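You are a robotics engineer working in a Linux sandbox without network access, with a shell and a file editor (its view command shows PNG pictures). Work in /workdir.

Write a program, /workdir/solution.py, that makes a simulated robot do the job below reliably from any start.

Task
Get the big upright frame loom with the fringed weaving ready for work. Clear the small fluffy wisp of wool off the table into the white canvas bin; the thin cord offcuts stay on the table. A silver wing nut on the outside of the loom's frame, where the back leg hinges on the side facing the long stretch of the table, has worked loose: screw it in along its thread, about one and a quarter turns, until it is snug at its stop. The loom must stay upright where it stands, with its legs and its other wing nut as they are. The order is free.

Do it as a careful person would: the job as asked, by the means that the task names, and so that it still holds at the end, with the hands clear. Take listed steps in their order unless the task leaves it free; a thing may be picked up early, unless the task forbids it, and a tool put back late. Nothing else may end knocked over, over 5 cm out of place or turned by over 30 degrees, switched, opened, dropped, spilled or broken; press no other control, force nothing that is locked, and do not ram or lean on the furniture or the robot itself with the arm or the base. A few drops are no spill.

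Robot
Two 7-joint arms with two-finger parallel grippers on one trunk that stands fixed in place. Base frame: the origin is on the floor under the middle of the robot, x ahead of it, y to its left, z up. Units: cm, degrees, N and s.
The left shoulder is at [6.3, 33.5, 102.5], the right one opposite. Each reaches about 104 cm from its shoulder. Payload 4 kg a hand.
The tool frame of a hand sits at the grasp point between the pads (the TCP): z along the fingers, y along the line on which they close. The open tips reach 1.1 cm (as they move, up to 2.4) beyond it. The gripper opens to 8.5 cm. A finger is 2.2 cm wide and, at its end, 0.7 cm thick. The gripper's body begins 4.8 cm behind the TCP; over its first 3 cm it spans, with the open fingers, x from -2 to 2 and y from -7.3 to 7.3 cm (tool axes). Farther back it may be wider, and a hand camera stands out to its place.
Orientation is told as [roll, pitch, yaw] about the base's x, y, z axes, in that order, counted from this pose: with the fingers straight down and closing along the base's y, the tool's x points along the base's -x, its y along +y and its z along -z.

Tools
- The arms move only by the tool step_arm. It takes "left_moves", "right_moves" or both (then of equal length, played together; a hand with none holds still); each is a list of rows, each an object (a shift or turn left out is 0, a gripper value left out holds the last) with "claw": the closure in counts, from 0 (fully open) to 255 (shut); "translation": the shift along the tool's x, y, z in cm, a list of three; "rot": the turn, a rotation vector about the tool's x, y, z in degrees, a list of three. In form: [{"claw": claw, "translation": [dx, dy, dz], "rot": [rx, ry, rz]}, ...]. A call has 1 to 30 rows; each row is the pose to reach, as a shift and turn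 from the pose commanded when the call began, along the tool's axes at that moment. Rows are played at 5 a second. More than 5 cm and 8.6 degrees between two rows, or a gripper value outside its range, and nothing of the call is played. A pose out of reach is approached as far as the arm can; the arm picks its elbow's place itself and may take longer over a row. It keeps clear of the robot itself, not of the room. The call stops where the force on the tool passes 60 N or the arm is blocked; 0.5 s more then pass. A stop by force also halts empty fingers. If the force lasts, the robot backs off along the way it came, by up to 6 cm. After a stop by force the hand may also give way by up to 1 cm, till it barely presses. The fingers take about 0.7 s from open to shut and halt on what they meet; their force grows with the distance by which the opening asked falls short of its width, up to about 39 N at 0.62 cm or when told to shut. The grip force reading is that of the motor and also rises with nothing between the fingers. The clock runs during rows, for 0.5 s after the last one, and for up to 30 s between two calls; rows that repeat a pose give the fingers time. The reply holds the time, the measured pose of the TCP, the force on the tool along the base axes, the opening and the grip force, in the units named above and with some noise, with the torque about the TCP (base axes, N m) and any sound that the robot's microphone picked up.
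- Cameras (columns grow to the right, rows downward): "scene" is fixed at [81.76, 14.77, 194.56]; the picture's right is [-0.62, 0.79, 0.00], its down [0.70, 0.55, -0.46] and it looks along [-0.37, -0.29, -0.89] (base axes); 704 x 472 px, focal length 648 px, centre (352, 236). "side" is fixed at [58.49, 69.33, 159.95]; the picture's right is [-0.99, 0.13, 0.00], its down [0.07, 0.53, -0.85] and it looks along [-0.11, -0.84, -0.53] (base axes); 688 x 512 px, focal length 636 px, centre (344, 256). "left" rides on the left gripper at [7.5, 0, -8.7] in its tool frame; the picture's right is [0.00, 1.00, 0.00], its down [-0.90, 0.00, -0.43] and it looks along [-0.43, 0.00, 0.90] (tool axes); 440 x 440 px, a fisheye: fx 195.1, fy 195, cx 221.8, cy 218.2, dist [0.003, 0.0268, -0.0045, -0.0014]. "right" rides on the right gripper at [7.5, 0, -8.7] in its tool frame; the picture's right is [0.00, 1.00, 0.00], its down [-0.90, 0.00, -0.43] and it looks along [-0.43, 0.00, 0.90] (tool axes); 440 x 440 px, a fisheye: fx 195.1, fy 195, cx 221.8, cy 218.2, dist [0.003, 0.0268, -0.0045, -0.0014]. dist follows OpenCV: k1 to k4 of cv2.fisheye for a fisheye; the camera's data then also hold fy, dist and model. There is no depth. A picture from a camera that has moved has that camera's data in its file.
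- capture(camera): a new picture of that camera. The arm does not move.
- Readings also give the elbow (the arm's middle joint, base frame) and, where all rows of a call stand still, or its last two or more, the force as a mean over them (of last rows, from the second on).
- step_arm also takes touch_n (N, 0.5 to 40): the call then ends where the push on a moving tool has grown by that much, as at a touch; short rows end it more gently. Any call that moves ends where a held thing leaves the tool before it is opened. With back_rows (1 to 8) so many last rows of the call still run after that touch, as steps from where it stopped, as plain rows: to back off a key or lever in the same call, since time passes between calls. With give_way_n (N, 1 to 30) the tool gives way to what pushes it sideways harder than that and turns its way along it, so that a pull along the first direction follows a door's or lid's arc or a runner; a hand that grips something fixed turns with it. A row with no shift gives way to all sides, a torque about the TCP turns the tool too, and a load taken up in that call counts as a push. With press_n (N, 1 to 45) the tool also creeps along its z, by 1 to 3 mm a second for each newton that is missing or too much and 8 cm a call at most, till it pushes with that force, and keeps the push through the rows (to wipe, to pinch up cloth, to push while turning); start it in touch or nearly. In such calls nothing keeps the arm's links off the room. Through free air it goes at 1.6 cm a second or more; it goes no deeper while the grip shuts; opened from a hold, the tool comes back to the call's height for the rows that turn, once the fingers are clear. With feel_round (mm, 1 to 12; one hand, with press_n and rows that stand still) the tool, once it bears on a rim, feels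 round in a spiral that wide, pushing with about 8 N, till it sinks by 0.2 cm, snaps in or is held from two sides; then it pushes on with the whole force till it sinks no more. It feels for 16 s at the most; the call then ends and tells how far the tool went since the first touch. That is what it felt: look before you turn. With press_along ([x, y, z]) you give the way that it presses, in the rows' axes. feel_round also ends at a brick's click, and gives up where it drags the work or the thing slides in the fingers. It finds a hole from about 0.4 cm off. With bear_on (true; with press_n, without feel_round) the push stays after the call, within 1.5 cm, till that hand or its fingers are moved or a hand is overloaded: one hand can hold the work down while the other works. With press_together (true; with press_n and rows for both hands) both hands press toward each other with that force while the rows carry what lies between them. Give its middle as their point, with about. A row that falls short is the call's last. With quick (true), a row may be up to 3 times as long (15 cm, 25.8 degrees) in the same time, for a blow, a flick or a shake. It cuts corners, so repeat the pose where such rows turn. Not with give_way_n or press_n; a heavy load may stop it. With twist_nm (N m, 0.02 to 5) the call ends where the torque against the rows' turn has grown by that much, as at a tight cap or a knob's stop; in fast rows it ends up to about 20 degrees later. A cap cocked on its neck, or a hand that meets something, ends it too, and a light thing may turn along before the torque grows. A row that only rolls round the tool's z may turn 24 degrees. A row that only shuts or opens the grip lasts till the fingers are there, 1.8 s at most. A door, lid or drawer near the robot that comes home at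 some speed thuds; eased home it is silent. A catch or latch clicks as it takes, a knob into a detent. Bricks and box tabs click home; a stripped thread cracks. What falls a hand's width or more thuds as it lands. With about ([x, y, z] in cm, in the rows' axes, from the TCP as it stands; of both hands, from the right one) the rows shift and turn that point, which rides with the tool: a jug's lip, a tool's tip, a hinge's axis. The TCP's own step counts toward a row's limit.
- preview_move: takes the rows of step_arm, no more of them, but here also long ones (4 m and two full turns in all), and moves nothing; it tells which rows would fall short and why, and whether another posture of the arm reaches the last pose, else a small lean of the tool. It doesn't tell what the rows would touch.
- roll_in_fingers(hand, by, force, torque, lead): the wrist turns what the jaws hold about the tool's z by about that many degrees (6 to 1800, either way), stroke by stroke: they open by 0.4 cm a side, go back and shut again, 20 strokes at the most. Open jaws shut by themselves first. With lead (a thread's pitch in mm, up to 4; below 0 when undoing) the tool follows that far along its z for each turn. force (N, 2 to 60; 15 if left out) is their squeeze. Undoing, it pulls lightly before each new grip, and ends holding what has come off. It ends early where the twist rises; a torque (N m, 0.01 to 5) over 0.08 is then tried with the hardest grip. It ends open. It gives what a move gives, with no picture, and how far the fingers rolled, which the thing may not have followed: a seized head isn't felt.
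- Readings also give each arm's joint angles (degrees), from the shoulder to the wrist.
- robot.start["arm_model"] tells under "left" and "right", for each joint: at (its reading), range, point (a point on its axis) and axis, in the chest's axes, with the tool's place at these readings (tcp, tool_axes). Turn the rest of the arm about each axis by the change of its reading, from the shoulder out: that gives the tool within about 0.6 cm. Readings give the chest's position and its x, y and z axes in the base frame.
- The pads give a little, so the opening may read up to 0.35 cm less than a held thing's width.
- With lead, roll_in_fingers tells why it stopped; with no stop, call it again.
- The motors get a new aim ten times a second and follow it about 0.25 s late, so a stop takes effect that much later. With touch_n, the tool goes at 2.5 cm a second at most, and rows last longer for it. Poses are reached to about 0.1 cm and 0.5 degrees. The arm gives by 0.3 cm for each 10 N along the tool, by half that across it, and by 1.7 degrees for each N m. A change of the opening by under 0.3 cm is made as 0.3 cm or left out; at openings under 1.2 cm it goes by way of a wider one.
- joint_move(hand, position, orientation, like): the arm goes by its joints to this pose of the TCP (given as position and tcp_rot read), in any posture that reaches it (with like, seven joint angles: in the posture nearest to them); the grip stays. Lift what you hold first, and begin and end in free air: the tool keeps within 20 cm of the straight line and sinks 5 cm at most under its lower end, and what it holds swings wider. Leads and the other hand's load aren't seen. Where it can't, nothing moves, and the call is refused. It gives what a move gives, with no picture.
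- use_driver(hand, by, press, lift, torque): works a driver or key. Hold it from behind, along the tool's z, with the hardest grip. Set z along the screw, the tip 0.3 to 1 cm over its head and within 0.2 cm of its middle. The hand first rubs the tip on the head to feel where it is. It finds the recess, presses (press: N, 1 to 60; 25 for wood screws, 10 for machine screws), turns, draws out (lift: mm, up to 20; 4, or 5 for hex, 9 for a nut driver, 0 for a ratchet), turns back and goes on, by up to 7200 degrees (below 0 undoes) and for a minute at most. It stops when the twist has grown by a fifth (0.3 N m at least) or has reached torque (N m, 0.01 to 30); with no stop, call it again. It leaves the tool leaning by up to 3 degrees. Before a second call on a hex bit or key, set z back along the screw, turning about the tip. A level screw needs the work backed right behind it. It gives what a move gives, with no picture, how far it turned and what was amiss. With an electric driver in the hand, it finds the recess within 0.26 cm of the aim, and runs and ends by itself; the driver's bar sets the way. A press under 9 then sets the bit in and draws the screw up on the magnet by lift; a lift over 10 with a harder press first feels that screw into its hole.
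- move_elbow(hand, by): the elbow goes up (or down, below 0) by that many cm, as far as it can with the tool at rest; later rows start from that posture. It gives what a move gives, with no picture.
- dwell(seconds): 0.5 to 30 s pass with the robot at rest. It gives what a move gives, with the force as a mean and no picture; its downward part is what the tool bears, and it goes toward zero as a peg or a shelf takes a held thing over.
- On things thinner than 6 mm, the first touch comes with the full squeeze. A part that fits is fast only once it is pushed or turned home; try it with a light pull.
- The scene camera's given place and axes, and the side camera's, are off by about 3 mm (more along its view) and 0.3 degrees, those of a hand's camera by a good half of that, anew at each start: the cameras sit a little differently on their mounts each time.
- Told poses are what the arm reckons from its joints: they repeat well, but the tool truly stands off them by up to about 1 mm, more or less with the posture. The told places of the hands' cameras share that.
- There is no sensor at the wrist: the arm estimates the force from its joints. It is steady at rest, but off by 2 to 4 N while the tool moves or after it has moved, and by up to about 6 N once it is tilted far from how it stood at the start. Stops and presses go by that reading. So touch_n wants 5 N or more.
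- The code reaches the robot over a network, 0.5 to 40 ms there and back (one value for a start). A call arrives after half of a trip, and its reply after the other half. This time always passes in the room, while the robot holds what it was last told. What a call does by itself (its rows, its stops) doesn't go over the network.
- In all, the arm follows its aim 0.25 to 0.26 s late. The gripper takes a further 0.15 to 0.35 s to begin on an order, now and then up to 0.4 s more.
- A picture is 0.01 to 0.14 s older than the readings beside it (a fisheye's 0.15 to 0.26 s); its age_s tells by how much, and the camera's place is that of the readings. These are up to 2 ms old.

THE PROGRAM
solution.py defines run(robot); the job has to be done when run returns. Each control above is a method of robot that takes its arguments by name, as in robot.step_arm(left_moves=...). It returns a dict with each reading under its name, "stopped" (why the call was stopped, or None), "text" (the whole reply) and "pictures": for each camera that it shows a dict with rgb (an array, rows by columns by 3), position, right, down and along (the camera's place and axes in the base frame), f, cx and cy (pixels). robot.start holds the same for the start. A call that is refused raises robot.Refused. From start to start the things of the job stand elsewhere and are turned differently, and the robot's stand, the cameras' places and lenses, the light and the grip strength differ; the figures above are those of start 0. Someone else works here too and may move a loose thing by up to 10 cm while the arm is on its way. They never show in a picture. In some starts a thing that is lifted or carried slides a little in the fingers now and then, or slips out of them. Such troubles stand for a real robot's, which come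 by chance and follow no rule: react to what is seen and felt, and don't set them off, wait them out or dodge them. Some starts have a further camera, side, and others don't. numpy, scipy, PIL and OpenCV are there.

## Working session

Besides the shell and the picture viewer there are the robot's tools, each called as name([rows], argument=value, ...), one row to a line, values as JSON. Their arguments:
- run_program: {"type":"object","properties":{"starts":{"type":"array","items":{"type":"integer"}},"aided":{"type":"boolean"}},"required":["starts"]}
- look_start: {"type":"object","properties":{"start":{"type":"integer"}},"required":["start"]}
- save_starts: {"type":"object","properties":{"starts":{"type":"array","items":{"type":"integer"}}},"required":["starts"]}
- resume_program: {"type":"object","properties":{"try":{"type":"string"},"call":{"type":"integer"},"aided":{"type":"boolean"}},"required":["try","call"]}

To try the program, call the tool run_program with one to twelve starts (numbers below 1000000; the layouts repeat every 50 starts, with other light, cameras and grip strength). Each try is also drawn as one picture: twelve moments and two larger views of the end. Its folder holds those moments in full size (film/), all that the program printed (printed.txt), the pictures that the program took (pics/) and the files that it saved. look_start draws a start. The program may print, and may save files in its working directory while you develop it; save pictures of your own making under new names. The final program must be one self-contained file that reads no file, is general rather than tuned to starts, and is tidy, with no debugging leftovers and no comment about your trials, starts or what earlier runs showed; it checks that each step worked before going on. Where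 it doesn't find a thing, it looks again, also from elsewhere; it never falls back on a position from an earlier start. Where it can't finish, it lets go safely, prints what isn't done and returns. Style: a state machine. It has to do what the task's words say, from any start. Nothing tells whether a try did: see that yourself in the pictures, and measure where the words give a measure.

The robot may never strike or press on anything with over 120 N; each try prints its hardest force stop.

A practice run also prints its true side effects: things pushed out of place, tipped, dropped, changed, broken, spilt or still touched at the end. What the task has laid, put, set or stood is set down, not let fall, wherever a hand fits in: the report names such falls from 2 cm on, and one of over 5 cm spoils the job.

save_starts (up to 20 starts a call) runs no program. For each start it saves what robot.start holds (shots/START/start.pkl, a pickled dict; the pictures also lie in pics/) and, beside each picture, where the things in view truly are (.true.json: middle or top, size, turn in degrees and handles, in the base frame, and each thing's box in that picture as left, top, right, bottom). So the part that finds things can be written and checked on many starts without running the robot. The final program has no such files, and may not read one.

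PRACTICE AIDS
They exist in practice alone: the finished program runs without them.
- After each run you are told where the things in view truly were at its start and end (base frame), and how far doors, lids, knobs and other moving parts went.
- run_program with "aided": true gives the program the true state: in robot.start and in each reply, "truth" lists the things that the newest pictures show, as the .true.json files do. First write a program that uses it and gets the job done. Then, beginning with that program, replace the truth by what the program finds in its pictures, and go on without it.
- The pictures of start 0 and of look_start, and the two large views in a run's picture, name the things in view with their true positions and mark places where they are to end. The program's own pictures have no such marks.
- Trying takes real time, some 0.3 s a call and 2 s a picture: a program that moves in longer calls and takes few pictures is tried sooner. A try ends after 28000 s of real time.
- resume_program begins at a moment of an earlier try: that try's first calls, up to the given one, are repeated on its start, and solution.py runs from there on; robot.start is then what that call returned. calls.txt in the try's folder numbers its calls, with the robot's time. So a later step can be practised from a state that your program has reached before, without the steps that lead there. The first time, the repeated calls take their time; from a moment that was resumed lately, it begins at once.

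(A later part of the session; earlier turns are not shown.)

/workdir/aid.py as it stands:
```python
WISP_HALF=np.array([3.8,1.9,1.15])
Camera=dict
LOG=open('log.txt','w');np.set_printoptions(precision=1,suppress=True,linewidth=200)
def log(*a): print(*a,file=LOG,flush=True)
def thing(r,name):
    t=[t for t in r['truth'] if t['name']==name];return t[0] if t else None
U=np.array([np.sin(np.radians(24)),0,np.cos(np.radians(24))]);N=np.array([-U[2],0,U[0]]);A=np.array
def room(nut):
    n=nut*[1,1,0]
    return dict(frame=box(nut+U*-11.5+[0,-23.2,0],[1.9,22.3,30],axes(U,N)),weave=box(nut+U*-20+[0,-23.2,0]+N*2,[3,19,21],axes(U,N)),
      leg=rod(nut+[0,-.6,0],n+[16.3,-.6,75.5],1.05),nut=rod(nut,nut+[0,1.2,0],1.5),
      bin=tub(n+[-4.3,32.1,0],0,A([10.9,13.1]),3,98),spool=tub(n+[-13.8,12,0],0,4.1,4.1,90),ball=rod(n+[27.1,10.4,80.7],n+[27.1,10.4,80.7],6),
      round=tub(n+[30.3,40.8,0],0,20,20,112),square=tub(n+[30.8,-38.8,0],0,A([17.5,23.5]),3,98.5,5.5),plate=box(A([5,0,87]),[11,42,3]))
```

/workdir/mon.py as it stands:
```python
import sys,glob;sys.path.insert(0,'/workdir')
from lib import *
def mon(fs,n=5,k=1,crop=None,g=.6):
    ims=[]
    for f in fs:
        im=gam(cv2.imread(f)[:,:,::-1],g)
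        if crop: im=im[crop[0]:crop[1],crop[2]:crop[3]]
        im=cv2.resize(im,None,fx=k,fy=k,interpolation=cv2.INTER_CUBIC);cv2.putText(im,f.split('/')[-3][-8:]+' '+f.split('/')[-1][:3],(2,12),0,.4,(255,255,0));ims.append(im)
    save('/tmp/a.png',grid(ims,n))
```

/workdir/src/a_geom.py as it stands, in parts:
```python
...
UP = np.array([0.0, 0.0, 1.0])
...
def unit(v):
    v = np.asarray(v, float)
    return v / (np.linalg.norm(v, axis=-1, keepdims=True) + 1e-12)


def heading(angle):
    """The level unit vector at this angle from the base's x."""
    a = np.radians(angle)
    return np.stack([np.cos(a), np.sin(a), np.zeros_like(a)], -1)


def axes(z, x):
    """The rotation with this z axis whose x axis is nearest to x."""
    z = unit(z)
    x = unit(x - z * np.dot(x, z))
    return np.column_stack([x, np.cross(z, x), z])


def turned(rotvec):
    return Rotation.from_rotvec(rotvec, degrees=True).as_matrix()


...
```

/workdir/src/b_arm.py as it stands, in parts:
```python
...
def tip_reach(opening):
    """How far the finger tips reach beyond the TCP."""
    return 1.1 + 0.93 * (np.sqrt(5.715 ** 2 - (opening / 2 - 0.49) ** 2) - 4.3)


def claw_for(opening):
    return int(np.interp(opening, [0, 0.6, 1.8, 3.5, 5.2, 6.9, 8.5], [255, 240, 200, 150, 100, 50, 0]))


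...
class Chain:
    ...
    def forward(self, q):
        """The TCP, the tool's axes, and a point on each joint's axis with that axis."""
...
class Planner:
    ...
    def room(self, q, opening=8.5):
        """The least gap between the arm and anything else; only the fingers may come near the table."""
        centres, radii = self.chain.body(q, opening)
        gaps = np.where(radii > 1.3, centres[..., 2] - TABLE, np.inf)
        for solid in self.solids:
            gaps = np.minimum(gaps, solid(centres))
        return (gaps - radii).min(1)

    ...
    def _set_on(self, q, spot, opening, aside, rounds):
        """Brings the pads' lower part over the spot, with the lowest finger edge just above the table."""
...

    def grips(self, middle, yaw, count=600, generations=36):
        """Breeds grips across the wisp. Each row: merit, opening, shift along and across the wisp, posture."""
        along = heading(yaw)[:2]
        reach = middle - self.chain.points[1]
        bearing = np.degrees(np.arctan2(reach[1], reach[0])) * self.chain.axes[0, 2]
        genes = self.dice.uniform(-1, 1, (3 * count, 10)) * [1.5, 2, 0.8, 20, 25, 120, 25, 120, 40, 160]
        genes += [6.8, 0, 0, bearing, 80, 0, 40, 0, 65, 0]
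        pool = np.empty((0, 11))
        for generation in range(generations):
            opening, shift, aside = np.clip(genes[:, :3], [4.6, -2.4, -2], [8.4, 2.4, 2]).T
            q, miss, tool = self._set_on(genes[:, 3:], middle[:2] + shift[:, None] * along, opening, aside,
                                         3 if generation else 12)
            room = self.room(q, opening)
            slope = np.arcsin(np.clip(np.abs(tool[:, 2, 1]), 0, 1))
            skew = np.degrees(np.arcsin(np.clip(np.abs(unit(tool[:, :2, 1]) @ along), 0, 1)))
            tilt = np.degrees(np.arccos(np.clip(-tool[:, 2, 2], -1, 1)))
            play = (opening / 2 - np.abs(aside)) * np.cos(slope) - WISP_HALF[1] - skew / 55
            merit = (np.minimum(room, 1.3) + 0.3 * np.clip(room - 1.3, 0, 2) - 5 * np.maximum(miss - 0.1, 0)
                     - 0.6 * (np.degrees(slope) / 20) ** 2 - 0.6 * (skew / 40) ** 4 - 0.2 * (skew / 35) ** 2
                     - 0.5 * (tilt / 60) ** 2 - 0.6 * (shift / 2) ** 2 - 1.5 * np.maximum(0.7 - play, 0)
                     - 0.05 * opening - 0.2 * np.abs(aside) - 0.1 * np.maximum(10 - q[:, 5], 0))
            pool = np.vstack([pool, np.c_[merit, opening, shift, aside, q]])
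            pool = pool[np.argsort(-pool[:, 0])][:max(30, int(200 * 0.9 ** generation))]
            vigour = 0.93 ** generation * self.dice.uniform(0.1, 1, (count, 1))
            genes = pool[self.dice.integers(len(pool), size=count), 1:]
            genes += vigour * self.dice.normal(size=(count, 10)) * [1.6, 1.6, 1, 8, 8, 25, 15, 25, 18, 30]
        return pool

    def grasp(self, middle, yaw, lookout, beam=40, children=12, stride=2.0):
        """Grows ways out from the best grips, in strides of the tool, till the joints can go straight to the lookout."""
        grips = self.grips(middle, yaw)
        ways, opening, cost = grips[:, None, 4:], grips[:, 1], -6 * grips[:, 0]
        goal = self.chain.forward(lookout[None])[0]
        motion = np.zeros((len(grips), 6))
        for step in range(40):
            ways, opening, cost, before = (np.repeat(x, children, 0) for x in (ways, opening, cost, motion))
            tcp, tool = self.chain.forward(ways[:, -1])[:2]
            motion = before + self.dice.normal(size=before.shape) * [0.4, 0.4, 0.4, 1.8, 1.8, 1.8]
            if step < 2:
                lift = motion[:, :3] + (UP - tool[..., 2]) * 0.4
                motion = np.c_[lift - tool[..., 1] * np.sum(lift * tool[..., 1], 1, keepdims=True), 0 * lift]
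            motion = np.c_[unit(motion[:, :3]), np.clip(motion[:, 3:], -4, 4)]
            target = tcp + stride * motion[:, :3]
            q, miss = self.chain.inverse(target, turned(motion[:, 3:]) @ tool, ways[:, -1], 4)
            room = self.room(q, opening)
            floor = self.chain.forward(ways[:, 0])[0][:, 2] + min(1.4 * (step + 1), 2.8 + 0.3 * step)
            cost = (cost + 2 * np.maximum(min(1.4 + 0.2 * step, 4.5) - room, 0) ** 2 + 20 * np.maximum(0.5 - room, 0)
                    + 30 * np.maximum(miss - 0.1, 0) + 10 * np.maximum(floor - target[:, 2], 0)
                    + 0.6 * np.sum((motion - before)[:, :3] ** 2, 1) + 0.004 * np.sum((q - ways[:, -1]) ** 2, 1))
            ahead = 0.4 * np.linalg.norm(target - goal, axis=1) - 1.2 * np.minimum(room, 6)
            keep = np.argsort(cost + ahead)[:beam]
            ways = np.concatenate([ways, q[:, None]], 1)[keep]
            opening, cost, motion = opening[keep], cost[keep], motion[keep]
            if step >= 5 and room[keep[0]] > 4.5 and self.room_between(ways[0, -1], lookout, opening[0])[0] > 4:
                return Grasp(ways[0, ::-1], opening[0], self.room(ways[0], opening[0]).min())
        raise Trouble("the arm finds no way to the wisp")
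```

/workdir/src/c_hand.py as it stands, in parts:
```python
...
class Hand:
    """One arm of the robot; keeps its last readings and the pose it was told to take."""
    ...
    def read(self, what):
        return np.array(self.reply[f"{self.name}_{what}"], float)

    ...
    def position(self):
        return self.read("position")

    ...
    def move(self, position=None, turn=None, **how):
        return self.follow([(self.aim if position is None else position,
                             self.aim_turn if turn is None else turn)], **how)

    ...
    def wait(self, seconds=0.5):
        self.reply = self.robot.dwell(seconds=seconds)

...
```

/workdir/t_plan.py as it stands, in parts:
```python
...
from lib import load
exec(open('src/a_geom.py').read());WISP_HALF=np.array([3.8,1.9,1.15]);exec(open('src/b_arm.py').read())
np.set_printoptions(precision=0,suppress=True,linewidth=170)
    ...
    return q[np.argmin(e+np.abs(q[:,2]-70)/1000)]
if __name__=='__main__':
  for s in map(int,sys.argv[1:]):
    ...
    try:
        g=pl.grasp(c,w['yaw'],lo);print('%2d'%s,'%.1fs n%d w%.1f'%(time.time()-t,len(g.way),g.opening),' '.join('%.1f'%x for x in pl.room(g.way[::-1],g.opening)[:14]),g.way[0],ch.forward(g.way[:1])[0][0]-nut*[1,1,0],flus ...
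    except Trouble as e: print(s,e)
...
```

run_program(starts=[13], aided=true)

```text
start 13: the program ran to its end; ended at 1382 s after 1294 calls; force stops 1, the hardest at 60 N; side effects: loom tipped; fringe on the floor; fringe on the floor; loom was pushed out of place; bamboo cane was pushed out of place; canvas bin was pushed out of place; picture: runs/015_start13/film.png
truly, at the start (base frame, cm): wisp of wool middle [66.0, -3.8, 76.1], turned -63.0 degrees; left wing nut middle [51.4, -13.8, 112.8], turned to 450.0 degrees (shut 0.0, open 450.0); chunky yarn ball middle [47.2, 10.2, 91.8], turned -90.0 degrees; frame loom middle [46.8, -37.5, 102.8], turned -90.0 degrees; left loom leg middle [59.0, -14.9, 95.0], turned to 48.0 degrees (shut 0.0, open 80.0); canvas storage bin middle [47.1, 17.8, 86.5], turned -90.0 degrees; coil of white roving middle [46.6, 14.8, 82.5], turned -90.0 degrees; cotton warp spool middle [37.6, -2.3, 82.5], turned -90.0 degrees; cotton fringe cord middle [32.2, -23.1, 80.8]; cotton fringe cord middle [32.3, -24.0, 81.0]; cotton fringe cord middle [32.0, -21.3, 80.3]; cotton fringe cord middle [31.8, -19.3, 79.8]; cotton fringe cord middle [32.1, -26.1, 80.9]
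truly, at the end (base frame, cm): wisp of wool middle [42.2, 52.3, 76.1], turned 111.0 degrees; folded calico middle [62.4, 42.0, 75.5], its own corners [[56.1, 51.2, 75.3], [55.9, 33.2, 75.4], [56.5, 33.0, 75.9], [56.4, 51.0, 75.9]], 54% lying open; lap loom middle [76.0, 64.0, 76.7], turned -90.0 degrees; chunky yarn ball middle [44.8, -19.2, 91.8], turned -149.0 degrees; yellow weft row middle [77.3, 64.0, 78.1], slid to 6.0 (shut 0.0, open 9.0); cotton warp spool middle [31.4, -11.0, 82.5], turned -144.0 degrees; winder crank middle [62.6, 87.0, 83.7], turned to 0.0 degrees (shut 0.0, open 360.0); coil of white roving middle [48.3, -16.4, 82.5], turned -149.0 degrees; canvas storage bin middle [51.0, -15.4, 86.5], turned -149.0 degrees; bundle of black silk middle [77.2, 22.7, 96.4], turned -105.0 degrees
truly, parts that move: left wing nut turns from 0 (shut) to 450 (open) degrees: 450 at the start, 448.8 to 450 on the way, 448.8 at the end; left loom leg turns from 0 (shut) to 80 (open) degrees: 48 at the start, 48 to 58 on the way, 57.9 at the end; yellow weft row slides from 0 (shut) to 90 (open) mm: 60 at the start, 60 to 60 on the way, 60 at the end; winder crank turns from 0 (shut) to 360 (open) degrees: 0 at the start, 0 to 0 on the way, 0 at the end; winder spindle turns from 0 (shut) to 360 (open) degrees: 0 at the start, 0 to 0 on the way, 0 at the end
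```

```bash
cd /workdir; cat $(ls -d runs/*|tail -1)/log.txt
```

```text
t 0 sl 0 sk 0 sh 0 no  w 0.0 intool [0. 0. 0.] Fz 0.7
t 0 sl 0 sk 35 sh 0 OK  w 1.71 intool [-2.6  0.2  1.2] Fz 3.7
t 0 sl 0 sk -35 sh 0 no  w 0.0 intool [0. 0. 0.] Fz 0.5
t 0 sl 0 sk 0 sh 1.5 OK  w 1.71 intool [-2.6  0.   2.3] Fz 2.8
t 0 sl 15 sk 0 sh 0 no  w 0.0 intool [0. 0. 0.] Fz 20.3
t 0 sl 15 sk 35 sh 0 OK  w 1.99 intool [1.  0.1 2.6] Fz 7.7
t 0 sl 15 sk -35 sh 0 OK  w 1.71 intool [ 0.4 -0.   1.7] Fz 0.1
t 0 sl 15 sk 0 sh 1.5 OK  w 1.71 intool [-2.1 -0.   3. ] Fz 5.4
t 0 sl 22 sk 0 sh 0 OK  w 1.71 intool [-0.5  0.   2.8] Fz 4.5
t 0 sl 22 sk 35 sh 0 no  w 0.0 intool [-2.2 -4.7  0. ] Fz 13.5
t 0 sl 22 sk -35 sh 0 OK  w 1.71 intool [ 0.1 -0.   1.8] Fz 3.6
t 0 sl 22 sk 0 sh 1.5 no  w 0.0 intool [-0.1 -0.1  0. ] Fz 2.7
t 0 sl 30 sk 0 sh 0 OK  w 1.71 intool [-0.3  0.1  3. ] Fz 5.1
t 0 sl 30 sk 35 sh 0 no  w 0.0 intool [-0.4 -2.7  0. ] Fz 6.3
t 0 sl 30 sk -35 sh 0 no  w 0.0 intool [0. 0. 0.] Fz 3.2
t 0 sl 30 sk 0 sh 1.5 no  w 0.0 intool [-0.8 -0.5  0. ] Fz 0.9
t 35 sl 0 sk 0 sh 0 OK  w 1.71 intool [-0.  -0.   1.8] Fz -0.6
t 35 sl 0 sk 35 sh 0 OK  w 1.75 intool [-0.6  0.1  1.4] Fz 1.8
t 35 sl 0 sk -35 sh 0 OK  w 1.71 intool [0.7 0.  1.5] Fz 2.0
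t 35 sl 0 sk 0 sh 1.5 OK  w 1.71 intool [-1.4 -0.   0.7] Fz 1.4
t 35 sl 15 sk 0 sh 0 OK  w 1.71 intool [0.3 0.1 3. ] Fz 3.6
t 35 sl 15 sk 35 sh 0 OK  w 2.27 intool [-0.5  0.1  2.5] Fz 9.5
t 35 sl 15 sk -35 sh 0 no  w 0.0 intool [0.8 0.7 0. ] Fz 1.8
t 35 sl 15 sk 0 sh 1.5 no  w 0.0 intool [-0.3 -0.4  0. ] Fz 1.7
t 35 sl 22 sk 0 sh 0 OK  w 1.71 intool [0.4 0.  3.2] Fz 8.7
t 35 sl 22 sk 35 sh 0 OK  w 1.33 intool [-1.5 -0.1  2.9] Fz 18.1
t 35 sl 22 sk -35 sh 0 OK  w 1.71 intool [0.9 0.  2.1] Fz 4.0
t 35 sl 22 sk 0 sh 1.5 no  w 0.0 intool [-0.2 -0.3  0. ] Fz 0.3
t 35 sl 30 sk 0 sh 0 OK  w 1.75 intool [0.5 0.1 3.2] Fz 6.3
t 35 sl 30 sk 35 sh 0 no  w 0.0 intool [-0.9 -2.1  0. ] Fz 1.9
t 35 sl 30 sk -35 sh 0 OK  w 1.71 intool [ 1.  -0.   2.4] Fz 5.3
t 35 sl 30 sk 0 sh 1.5 no  w 0.0 intool [0.1 0.  0. ] Fz 3.8
t 0 sl 0 sk 50 sh 0 OK  w 1.75 intool [-0.2 -0.1  1.2] Fz 1.4
t 0 sl 0 sk 65 sh 0 no  w 0.0 intool [-0.4 -0.3  0. ] Fz 4.6
t 0 sl 0 sk 88 sh 0 OK  w 3.43 intool [-0.2 -0.   1.1] Fz 1.0
t 0 sl 0 sk 0 sh 2.3 no  w 0.0 intool [-0.1  0.   0. ] Fz 4.0
t 0 sl 0 sk 0 sh -2.3 OK  w 1.57 intool [3.1 0.1 1.3] Fz 2.5
t 0 sl 0 sk 35 sh 1.5 OK  w 1.71 intool [-2.4 -0.2  1.2] Fz 0.8
t 0 sl 0 sk 35 sh -1.5 OK  w 1.75 intool [2.2 0.2 1.3] Fz 1.4
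t 35 sl 0 sk 50 sh 0 OK  w 1.71 intool [-0.9 -0.1  1.3] Fz 1.9
t 35 sl 0 sk 65 sh 0 OK  w 1.85 intool [-0.5 -0.   1.7] Fz 6.9
t 35 sl 0 sk 88 sh 0 OK  w 2.03 intool [-0.6  0.   1.8] Fz 6.7
t 35 sl 0 sk 0 sh 2.3 OK  w 1.71 intool [-2.6 -0.2 -0.5] Fz 1.6
t 35 sl 0 sk 0 sh -2.3 OK  w 1.71 intool [1.8 0.  3.2] Fz 3.5
t 35 sl 0 sk 35 sh 1.5 OK  w 1.89 intool [-1.9 -0.2  0.5] Fz 4.0
t 35 sl 0 sk 35 sh -1.5 OK  w 1.78 intool [1.7 0.3 3.1] Fz 1.4
t 55 sl 0 sk 50 sh 0 OK  w 1.75 intool [-0.9 -0.   1.4] Fz 1.6
t 55 sl 0 sk 65 sh 0 no  w 0.0 intool [0.7 0.3 0. ] Fz 2.2
t 55 sl 0 sk 88 sh 0 OK  w 3.43 intool [-0.2  0.   1.6] Fz 0.9
t 55 sl 0 sk 0 sh 2.3 OK  w 1.68 intool [-1.7  0.1 -0.4] Fz 0.4
t 55 sl 0 sk 0 sh -2.3 OK  w 1.71 intool [ 1.  -0.   3.7] Fz 2.0
t 55 sl 0 sk 35 sh 1.5 OK  w 1.71 intool [-1.   0.1  0.3] Fz 2.4
t 55 sl 0 sk 35 sh -1.5 OK  w 1.75 intool [1.  0.2 3.7] Fz 3.4
```

```bash
cd /workdir; head -22 runs/015_start13/calls.txt | tr '\n' ';'; python3 -c "
from mon import *
mon(sorted(glob.glob('runs/015_start13/pics/*left.png'))[1:9],4,.8)"
```

```text
1 3.3 s step_arm;2 6.0 s step_arm;3 7.3 s step_arm;4 9.0 s step_arm;5 10.5 s step_arm;6 12.8 s step_arm;7 14.9 s step_arm;8 16.6 s step_arm;9 18.8 s step_arm;10 19.9 s step_arm;11 21.8 s step_arm;12 22.8 s dwell;13 22.8 s capture;14 27.2 s step_arm;15 28.1 s step_arm;16 29.6 s step_arm;17 30.5 s step_arm;18 31.6 s step_arm;19 34.5 s step_arm;20 36.0 s step_arm;21 37.6 s step_arm;22 38.6 s dwell;
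```

View /tmp/a.png

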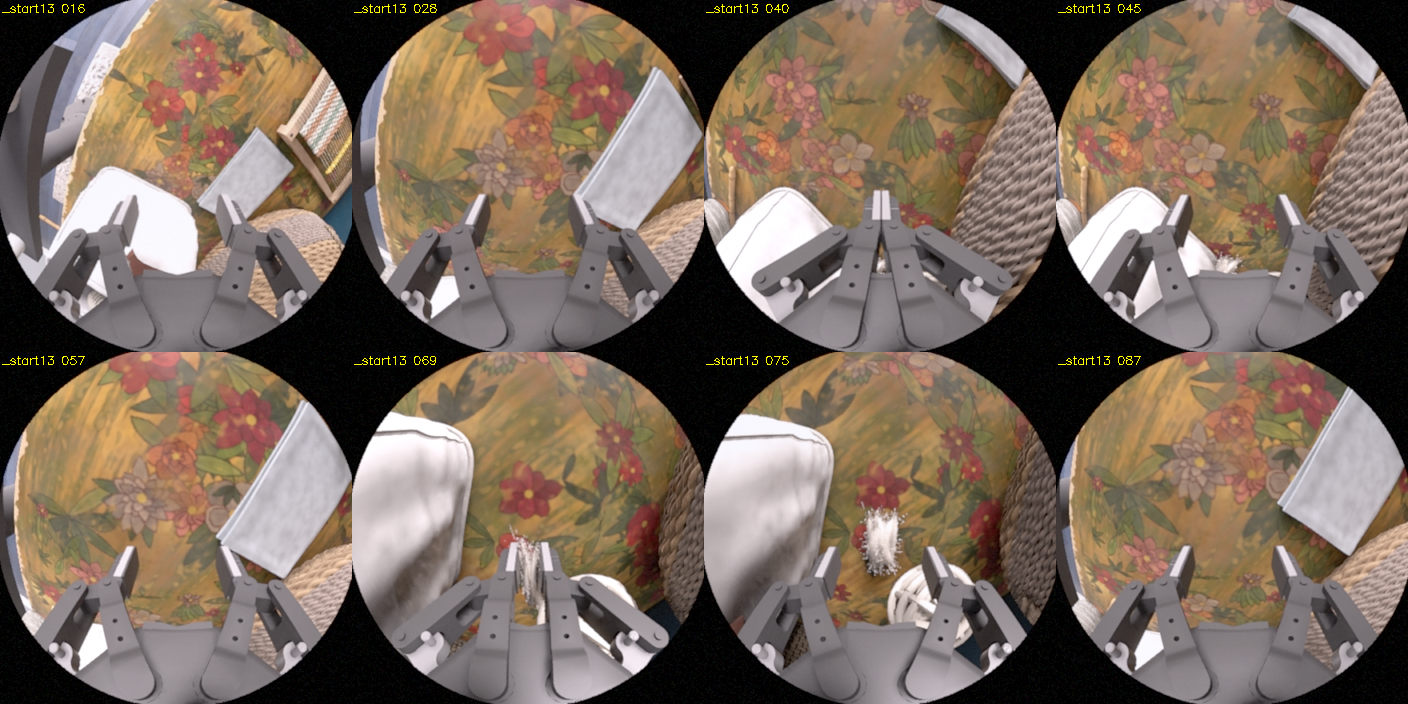

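```bash
cd /workdir; python3 - <<'E'
s=open('src/b_arm.py').read()
a=s.index("            slope = np.arcsin");b=s.index("            pool = np.vstack")
s=s[:a]+'''            slope = np.degrees(np.arcsin(np.clip(np.abs(tool[:, 2, 1]), 0, 1)))
            tilt = np.degrees(np.arccos(np.clip(-tool[:, 2, 2], -1, 1)))
            closing = unit(tool[:, :2, 1])
            skew = np.degrees(np.arcsin(np.clip(np.abs(closing @ along), 0, 1)))
            outline = rim - shift[:, None, None] * along
            across = np.einsum("nki,ni->nk", outline, closing) + aside[:, None]
            beside = np.einsum("nki,ni->nk", outline, closing[:, ::-1] * [1, -1])
            play = opening / 2 - np.where(np.abs(beside) < 1.5, np.abs(across), 0).max(1)
            merit = (np.minimum(room, 1.2) + 0.3 * np.clip(room - 1.2, 0, 2) - 5 * np.maximum(miss - 0.1, 0)
                     - 0.5 * (slope / 10) ** 2 - np.interp(skew, [0, 30, 50, 65, 90], [0, 0.1, 0.4, 1.1, 1.1])
                     - 0.5 * (tilt / 60) ** 2 - 0.5 * (shift / 2) ** 2 - 1.5 * np.maximum(0.7 - play, 0)
                     - 0.05 * opening - 0.2 * np.abs(aside) - 0.1 * np.maximum(10 - q[:, 5], 0))
'''+s[b:]
s=s.replace("        reach = middle - self.chain.points[1]\n","        rim = (heading(np.arange(0, 360, 10)) * WISP_HALF @ turned(UP * yaw).T)[:, :2]\n        reach = middle - self.chain.points[1]\n")
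open('src/b_arm.py','w').write(s)
s=open('t_plan.py').read()
s=s.replace("' '.join('%.1f'%x for x in pl.room(g.way[::-1],g.opening)[:14]),g.way[0],ch.forward(g.way[:1])[0][0]-nut*[1,1,0]","' '.join('%.1f'%x for x in pl.room(g.way[::-1],g.opening)[:6]),desc(ch,g,c,w['yaw'])")
s=s.replace("if __name__","""def desc(ch,g,c,yaw):
    p,R=(x[0] for x in ch.forward(g.way[-1:])[:2]);pin=p+R[:,2]*(tip_reach(g.opening)-.9)
    return 'sl%.0f sk%.0f t%.0f sh%.1f q4 %.0f'%(np.degrees(np.arcsin(abs(R[2,1]))),np.degrees(np.arcsin(abs(unit(R[:2,1])@heading(yaw)[:2]))),np.degrees(np.arccos(-R[2,2])),(pin-c)@heading(yaw),g.way[-1,3])
if __name__""")
open('t_plan.py','w').write(s)
E
export OMP_NUM_THREADS=1 OPENBLAS_NUM_THREADS=1; time ((python3 t_plan.py $(seq 0 19) >/tmp/o1 &  python3 t_plan.py $(seq 20 39) >/tmp/o2; wait); paste /tmp/o1 /tmp/o2)
```

```text
 0 1.2s n7 w7.3 3.2 3.7 4.3 4.4 4.6 5.0 sl3 sk43 t28 sh-0.3 q4 32	20 1.3s n8 w5.2 2.0 1.4 0.7 1.8 2.9 3.6 sl4 sk0 t11 sh0.1 q4 15
 1 1.2s n7 w7.4 2.3 2.4 2.3 2.3 3.1 4.0 sl1 sk46 t21 sh-0.0 q4 53	21 1.4s n12 w6.2 -1.5 -0.7 -0.2 0.8 1.8 2.9 sl3 sk23 t34 sh0.3 q4 15
 2 1.2s n7 w6.4 1.3 1.8 1.8 2.0 3.0 3.9 sl4 sk31 t19 sh0.2 q4 49	22 1.2s n7 w8.4 1.2 1.5 1.8 2.5 3.5 4.8 sl8 sk73 t30 sh-0.0 q4 32
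 3 1.2s n7 w5.3 1.5 1.3 0.7 2.0 3.2 4.5 sl1 sk7 t1 sh-0.3 q4 39	23 1.3s n11 w7.4 -3.0 -2.6 -2.4 -0.7 0.6 1.6 sl4 sk23 t49 sh0.4 q4 17
 4 1.2s n7 w7.0 1.3 1.9 2.3 3.0 3.3 4.0 sl9 sk32 t38 sh-0.9 q4 26	24 1.2s n7 w5.9 3.2 3.7 4.1 4.4 4.6 5.2 sl1 sk22 t36 sh0.0 q4 33
 5 1.4s n12 w6.6 -2.7 -1.9 -1.4 0.3 1.6 2.1 sl5 sk33 t36 sh-0.0 q4 15	25 1.2s n7 w8.3 1.6 1.9 2.0 2.2 2.9 4.0 sl9 sk59 t28 sh0.0 q4 18
 6 1.3s n9 w6.2 3.2 3.6 3.6 3.6 3.9 4.2 sl0 sk29 t11 sh-0.1 q4 26	26 1.4s n12 w7.3 1.0 1.1 1.1 1.7 1.5 1.7 sl2 sk27 t28 sh-1.2 q4 37
 7 1.2s n7 w6.1 1.4 1.3 1.1 1.3 2.3 3.6 sl3 sk21 t19 sh-0.5 q4 27	27 1.3s n8 w8.3 1.3 1.2 1.3 1.7 2.4 2.9 sl6 sk55 t27 sh0.3 q4 47
 8 1.2s n8 w6.4 1.5 1.7 2.0 2.3 2.8 3.4 sl1 sk28 t25 sh0.2 q4 26	28 1.2s n8 w7.3 1.0 1.3 1.6 1.7 2.8 3.7 sl5 sk47 t23 sh-0.0 q4 47
 9 1.2s n7 w6.3 1.9 2.4 2.4 2.5 3.2 4.2 sl4 sk31 t25 sh0.2 q4 32	29 1.3s n10 w5.3 3.1 3.2 3.1 2.7 2.4 2.7 sl0 sk5 t4 sh0.2 q4 22
10 1.2s n7 w6.8 1.5 1.9 2.3 2.7 3.1 3.8 sl1 sk37 t34 sh0.0 q4 54	30 1.2s n8 w5.2 0.2 0.5 0.2 1.4 2.0 2.2 sl8 sk0 t28 sh-1.6 q4 60
11 1.2s n8 w6.1 1.2 1.2 0.7 0.9 1.7 2.7 sl4 sk7 t17 sh0.8 q4 41	31 1.3s n9 w7.7 1.2 1.5 1.4 1.6 1.9 3.1 sl3 sk38 t27 sh-0.9 q4 17
12 1.2s n8 w5.9 -0.4 -0.3 -0.9 0.4 1.6 2.4 sl15 sk13 t17 sh-0.4 q4 51	32 1.3s n10 w8.4 0.2 0.3 0.3 0.6 1.1 1.7 sl1 sk69 t23 sh0.0 q4 24
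13 1.2s n7 w5.8 3.2 3.6 3.9 4.2 4.6 5.1 sl0 sk19 t13 sh-0.3 q4 59	33 1.2s n7 w8.4 1.2 1.4 1.7 2.2 3.2 4.5 sl8 sk51 t37 sh0.9 q4 40
14 1.2s n7 w6.2 2.6 2.6 2.4 2.8 3.4 4.5 sl3 sk26 t25 sh0.1 q4 40	34 1.2s n8 w6.5 1.5 1.6 1.5 1.7 2.5 3.0 sl2 sk31 t24 sh-0.3 q4 23
15 1.2s n8 w7.7 1.3 1.4 1.3 1.6 2.4 3.3 sl2 sk50 t17 sh0.2 q4 55	35 1.2s n7 w5.4 2.9 3.0 3.3 3.7 4.1 4.6 sl0 sk13 t23 sh0.8 q4 60
16 1.2s n7 w7.9 3.2 3.6 4.2 4.6 4.9 5.1 sl3 sk50 t35 sh0.3 q4 37	36 1.2s n7 w5.7 2.4 2.6 2.7 3.0 3.5 4.2 sl3 sk12 t19 sh0.4 q4 42
17 1.2s n8 w5.5 1.2 1.3 0.9 1.4 2.1 2.9 sl3 sk13 t18 sh-0.7 q4 36	37 1.2s n7 w5.9 2.1 2.4 2.9 3.4 3.8 4.8 sl3 sk17 t27 sh-0.4 q4 45
18 1.2s n7 w5.7 1.7 1.6 1.4 1.7 2.3 3.4 sl3 sk14 t20 sh-0.3 q4 42	38 1.3s n7 w5.8 3.2 3.4 2.9 3.2 4.2 4.7 sl1 sk20 t23 sh-0.0 q4 52
19 the arm finds no way to the wisp	39 1.3s n7 w5.4 2.9 3.1 3.3 3.6 4.0 3.9 sl6 sk10 t15 sh-0.1 q4 14
[ 58.  51.  71.  45. -39.  77. -20.] [6.]	[ 58.  51.  71.  45. -39.  77. -20.] [6.]
real	0m26.236s
user	0m51.013s
sys	0m0.571s
```

```bash
cd /workdir; python3 - <<'E'
s=open('src/b_arm.py').read()
a=s.index("    def grips(");b=s.index("    def grasp(")
s=s[:a]+'''    def _rate(self, genes, middle, yaw, rounds):
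        """Sets grips (opening, shift along and across the wisp, posture) onto the wisp and puts their merit in front."""
        along = heading(yaw)[:2]
        opening, shift, aside = np.clip(genes[:, :3], [4.6, -2.4, -2], [8.4, 2.4, 2]).T
        q, miss, tool = self._set_on(genes[:, 3:], middle[:2] + shift[:, None] * along, opening, aside, rounds)
        room = self.room(q, opening)
        slope = np.degrees(np.arcsin(np.clip(np.abs(tool[:, 2, 1]), 0, 1)))
        tilt = np.degrees(np.arccos(np.clip(-tool[:, 2, 2], -1, 1)))
        closing = unit(tool[:, :2, 1])
        skew = np.degrees(np.arcsin(np.clip(np.abs(closing @ along), 0, 1)))
        outline = (heading(np.arange(0, 360, 10)) * WISP_HALF @ turned(UP * yaw).T)[:, :2] - shift[:, None, None] * along
        across = np.einsum("nki,ni->nk", outline, closing) + aside[:, None]
        beside = np.einsum("nki,ni->nk", outline, closing[:, ::-1] * [1, -1])
        play = opening / 2 - np.where(np.abs(beside) < 1.5, np.abs(across), 0).max(1)
        merit = (np.minimum(room, 1.2) + np.minimum(room - 0.5, 0) + 0.3 * np.clip(room - 1.2, 0, 2)
                 - 5 * np.maximum(miss - 0.1, 0) - 1.5 * np.maximum(0.7 - play, 0)
                 - 0.5 * (slope / 10) ** 2 - np.interp(skew, [0, 30, 50, 65], [0, 0.1, 0.4, 1.1])
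                 - 0.5 * (tilt / 60) ** 2 - 0.5 * (shift / 2) ** 2 - 0.05 * opening - 0.2 * np.abs(aside)
                 - 0.1 * np.maximum(-30 - q[:, 5], 0) - 0.1 * np.maximum(np.abs(q[:, 4]) - 125, 0))
        return np.c_[merit, opening, shift, aside, q]

    def grips(self, middle, yaw, tribes=18, count=70, keep=8):
        """Breeds grips on the wisp in separate tribes, each beginning with its own roll of the wrist."""
        reach = middle - self.chain.points[1]
        bearing = np.degrees(np.arctan2(reach[1], reach[0])) * self.chain.axes[0, 2]
        genes = self.dice.uniform(-1, 1, (tribes, 3 * count, 10)) * [1.5, 2, 0.8, 20, 25, 120, 25, 100, 40, 10]
        genes += [6.8, 0, 0, bearing, 80, 0, 40, 0, 60, 0]
        genes[..., 9] += np.linspace(-160, 160, tribes)[:, None]
        pool = np.empty((tribes, 0, 11))
        for generation in range(40):
            rated = self._rate(genes.reshape(-1, 10), middle, yaw, 3 if generation else 12)
            pool = np.concatenate([pool, rated.reshape(tribes, -1, 11)], 1)
            pool = np.take_along_axis(pool, np.argsort(-pool[..., :1], 1)[:, :keep], 1)
            genes = pool[:, self.dice.integers(keep, size=count), 1:]
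            vigour = 0.95 ** generation * self.dice.uniform(0.1, 1, (tribes, count, 1))
            genes += vigour * self.dice.normal(size=genes.shape) * [1.2, 1.2, 0.7, 6, 6, 20, 12, 20, 14, 18]
        return pool.reshape(-1, 11)

'''+s[b:]
s=s.replace("if step < 2:","if step < 3:").replace("min(1.4 * (step + 1), 2.8 + 0.3 * step)","min(1.1 * (step + 1), 2.7 + 0.3 * step)")
open('src/b_arm.py','w').write(s)
E
export OMP_NUM_THREADS=1 OPENBLAS_NUM_THREADS=1; time ((python3 t_plan.py 3 5 11 12 17 19 20 21 >/tmp/o1 &  python3 t_plan.py 22 23 25 26 27 30 32 33 >/tmp/o2; wait); paste /tmp/o1 /tmp/o2)
```

```text
 3 3.0s n7 w5.3 1.5 1.6 1.5 0.8 2.3 4.0 sl1 sk8 t2 sh-0.3 q4 40	22 2.9s n7 w8.4 1.2 1.5 1.8 2.1 2.2 3.3 sl9 sk73 t30 sh0.0 q4 33
 5 2.9s n9 w8.4 -2.2 -0.9 0.1 0.7 1.4 2.3 sl28 sk79 t36 sh0.1 q4 13	23 2.9s n11 w8.4 -2.9 -2.2 -1.8 -1.5 0.3 1.5 sl3 sk20 t52 sh-0.2 q4 16
11 2.9s n9 w6.1 1.2 1.3 1.3 0.7 1.4 2.1 sl5 sk10 t18 sh0.6 q4 40	25 2.8s n7 w8.4 2.5 2.8 3.0 3.3 3.4 4.1 sl3 sk75 t27 sh-0.0 q4 30
12 3.0s n8 w7.4 0.5 0.9 1.0 1.2 1.8 3.0 sl18 sk33 t22 sh-2.4 q4 31	26 3.0s n11 w7.1 1.1 1.3 1.2 0.8 1.3 1.7 sl3 sk28 t29 sh-1.5 q4 35
17 2.9s n8 w5.8 1.2 1.5 1.3 1.1 1.4 2.5 sl3 sk7 t20 sh-0.9 q4 43	27 3.0s n10 w8.2 1.3 1.3 1.4 1.4 1.8 2.3 sl4 sk57 t28 sh0.2 q4 44
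19 3.1s n12 w8.4 -0.4 -0.1 0.1 -0.5 -0.2 0.4 sl8 sk84 t28 sh0.0 q4 24	30 3.1s n8 w8.3 1.1 1.2 1.5 1.3 2.2 3.0 sl9 sk59 t25 sh0.3 q4 28
20 3.0s n8 w7.1 2.7 3.3 3.7 3.8 3.7 4.1 sl2 sk41 t20 sh-0.2 q4 35	32 3.1s n9 w8.4 0.3 0.7 1.0 0.6 1.2 2.3 sl5 sk79 t25 sh-0.0 q4 19
21 3.1s n11 w8.2 -1.1 -0.4 0.3 0.8 1.9 2.5 sl6 sk23 t37 sh0.6 q4 19	33 3.1s n8 w8.3 1.0 1.4 1.7 2.2 2.6 3.1 sl8 sk51 t36 sh0.5 q4 41
[ 67.  38.  72.  72. -32.  63.  -8.] [6.]	[ 58.  47.  70.  54. -37.  72. -13.] [6.]
real	0m24.510s
user	0m47.817s
sys	0m0.625s
```

```bash
cd /workdir; cat > /tmp/e.py <<'E'
def run(robot):
    r=robot.start;nut=A(thing(r,'left wing nut')['pivot']);n=nut*[1,1,0];w=thing(r,'wisp of wool')
    H=Hand(robot,'left')
    def W():
        H.wait();w=thing(robot.capture(camera='left'),'wisp of wool');return A(w['centre']),w['yaw'],w['tilt']
    c=A(w['centre']);R0=axes(-UP,heading(-63))
    H.move(A([58,3,112]),R0,claw=255);H.move(A([62,0,98]));H.move(c+UP*10)
    for w,rv in((0,[0,0,0]),(0,[0,15,0]),(8.4,[25,15,0])):
      for az,press in((-63,4),(117,4),(27,4),(207,4),(-63,9),(117,9)):
        c,yaw,_=W();R=R0@turned(rv)
        if R[0,2]<-.05: R=R0@turned(A(rv)*[-1,1,1])
        t=tip_reach(w);off=R[:,2]*t-R[:,0]*1.1*np.tanh(5*R[2,0])-R[:,1]*(w/2+.5)*np.tanh(8*R[2,1])
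        p=c*[1,1,0]+UP*77.3-off
        H.move(p+UP*3,R,claw=claw_for(w));H.move(p+UP*.6);H.wait();f0=H.read('wrist_force')[2]
        for k in range(12):
            H.move(H.aim-UP*.15);H.wait();f=H.read('wrist_force')[2]-f0
            if f>press: break
        z=H.position[2]+off[2];za=H.aim[2]+off[2]
        H.move(H.aim+heading(az)*3,stride=.5);f2=H.read('wrist_force');H.move(H.aim+UP*4);c2,y2,_=W()
        log('w',w,rv,'az',az,'F %.1f z %.2f aim %.2f'%(f,z,za),f2,'moved along %.1f across %.1f turn %.0f'%((c2-c)@heading(az),(c2-c)@heading(az+90),y2-yaw))
E
cat src/a_geom.py src/b_arm.py src/c_hand.py aid.py /tmp/e.py > solution.py
```

```text
(no output)
```

run_program(starts=[13], aided=true)

```text
start 13: the program ran to its end; ended at 503 s after 583 calls; force stops 0; side effects: none; picture: runs/016_start13/film.png
truly, at the start (base frame, cm): wisp of wool middle [66.0, -3.8, 76.1], turned -63.0 degrees; left wing nut middle [51.4, -13.8, 112.8], turned to 450.0 degrees (shut 0.0, open 450.0); chunky yarn ball middle [47.2, 10.2, 91.8], turned -90.0 degrees; frame loom middle [46.8, -37.5, 102.8], turned -90.0 degrees; left loom leg middle [59.0, -14.9, 95.0], turned to 48.0 degrees (shut 0.0, open 80.0); canvas storage bin middle [47.1, 17.8, 86.5], turned -90.0 degrees; coil of white roving middle [46.6, 14.8, 82.5], turned -90.0 degrees; cotton warp spool middle [37.6, -2.3, 82.5], turned -90.0 degrees; cotton fringe cord middle [32.2, -23.1, 80.8]; cotton fringe cord middle [32.3, -24.0, 81.0]; cotton fringe cord middle [32.0, -21.3, 80.3]; cotton fringe cord middle [31.8, -19.3, 79.8]; cotton fringe cord middle [32.1, -26.1, 80.9]
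truly, at the end (base frame, cm): wisp of wool middle [67.3, -1.1, 76.1], turned -52.0 degrees; left wing nut middle [51.4, -13.8, 112.8], turned to 450.0 degrees (shut 0.0, open 450.0); ball of cotton rope middle [80.4, -5.5, 80.7], turned -80.0 degrees; cord offcut middle [61.8, 5.2, 75.1]; cord offcut middle [59.1, -3.6, 75.5]; cord offcut middle [56.8, -1.5, 75.3]; cord offcut middle [54.1, -0.2, 75.4]; cord offcut middle [52.1, -5.4, 75.4]; left loom leg middle [59.0, -14.9, 95.0], turned to 48.0 degrees (shut 0.0, open 80.0); cord offcut middle [48.8, -6.7, 75.4]; bundle of olive silk middle [83.4, 17.1, 97.6], turned -70.0 degrees; bundle of black silk middle [74.7, 22.9, 96.4], turned -110.0 degrees; chunky yarn ball middle [47.2, 10.2, 91.8], turned -90.0 degrees; coil of white roving middle [46.6, 14.8, 82.5], turned -90.0 degrees; coil of dark roving middle [83.0, 25.5, 85.0], turned -90.0 degrees; canvas storage bin middle [47.1, 17.8, 86.5], turned -90.0 degrees
truly, parts that move: left wing nut turns from 0 (shut) to 450 (open) degrees: 450 at the start, 450 to 450 on the way, 450 at the end; left loom leg turns from 0 (shut) to 80 (open) degrees: 48 at the start, 48 to 48 on the way, 48 at the end
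```

```bash
cd /workdir; cat $(ls -d runs/*|tail -1)/log.txt
```

```text
w 0 [0, 0, 0] az -63 F 4.2 z 76.70 aim 76.55 [0.3 1.  2.1] moved along 1.6 across 0.1 turn 0
w 0 [0, 0, 0] az 117 F 4.5 z 76.59 aim 76.40 [ 0.  -1.5  4.5] moved along 1.7 across 0.0 turn 0
w 0 [0, 0, 0] az 27 F 3.9 z 76.46 aim 76.10 [-2.3 -2.2  6.8] moved along 1.9 across 0.0 turn -1
w 0 [0, 0, 0] az 207 F 3.2 z 76.46 aim 76.10 [2.2 1.9 5.3] moved along 2.0 across -0.1 turn 0
w 0 [0, 0, 0] az -63 F 7.0 z 76.43 aim 76.10 [-1.2  2.5  7. ] moved along 1.8 across -0.0 turn 0
w 0 [0, 0, 0] az 117 F 6.9 z 76.45 aim 76.10 [ 2.7 -2.2  5.3] moved along 2.0 across -0.0 turn 0
w 0 [0, 15, 0] az -63 F 3.3 z 76.51 aim 76.10 [1.4 3.4 5.3] moved along 1.7 across 0.0 turn 0
w 0 [0, 15, 0] az 117 F 4.1 z 76.69 aim 76.40 [ 0.7 -2.   4.7] moved along 1.7 across 0.1 turn 0
w 0 [0, 15, 0] az 27 F 3.8 z 76.53 aim 76.10 [-2.9 -1.8  5.3] moved along 2.0 across -0.1 turn 0
w 0 [0, 15, 0] az 207 F 3.6 z 76.56 aim 76.10 [3.6 2.3 6.5] moved along 2.0 across -0.1 turn 0
w 0 [0, 15, 0] az -63 F 3.6 z 76.58 aim 76.10 [-0.8  1.5  8.6] moved along 1.7 across -0.1 turn 0
w 0 [0, 15, 0] az 117 F 3.6 z 76.62 aim 76.10 [ 2.4 -2.   5.5] moved along 1.8 across -0.0 turn 0
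w 8.4 [25, 15, 0] az -63 F 4.8 z 76.54 aim 76.10 [0.  3.3 3.6] moved along 2.2 across 0.4 turn 3
w 8.4 [25, 15, 0] az 117 F 1.2 z 76.59 aim 76.10 [ 1.4 -2.   4.9] moved along 2.7 across -0.5 turn 2
w 8.4 [25, 15, 0] az 27 F 2.1 z 76.58 aim 76.10 [-0.9 -1.6  5.5] moved along 2.4 across 0.1 turn -1
w 8.4 [25, 15, 0] az 207 F 2.4 z 76.59 aim 76.10 [ 3.1 -0.4  2. ] moved along 2.0 across -0.3 turn 3
w 8.4 [25, 15, 0] az -63 F 3.5 z 76.61 aim 76.10 [-1.6  0.6  3.8] moved along 2.4 across 0.6 turn 3
w 8.4 [25, 15, 0] az 117 F 4.8 z 76.65 aim 76.10 [ 1.5 -2.   2.9] moved along 2.7 across -0.6 turn 2
```

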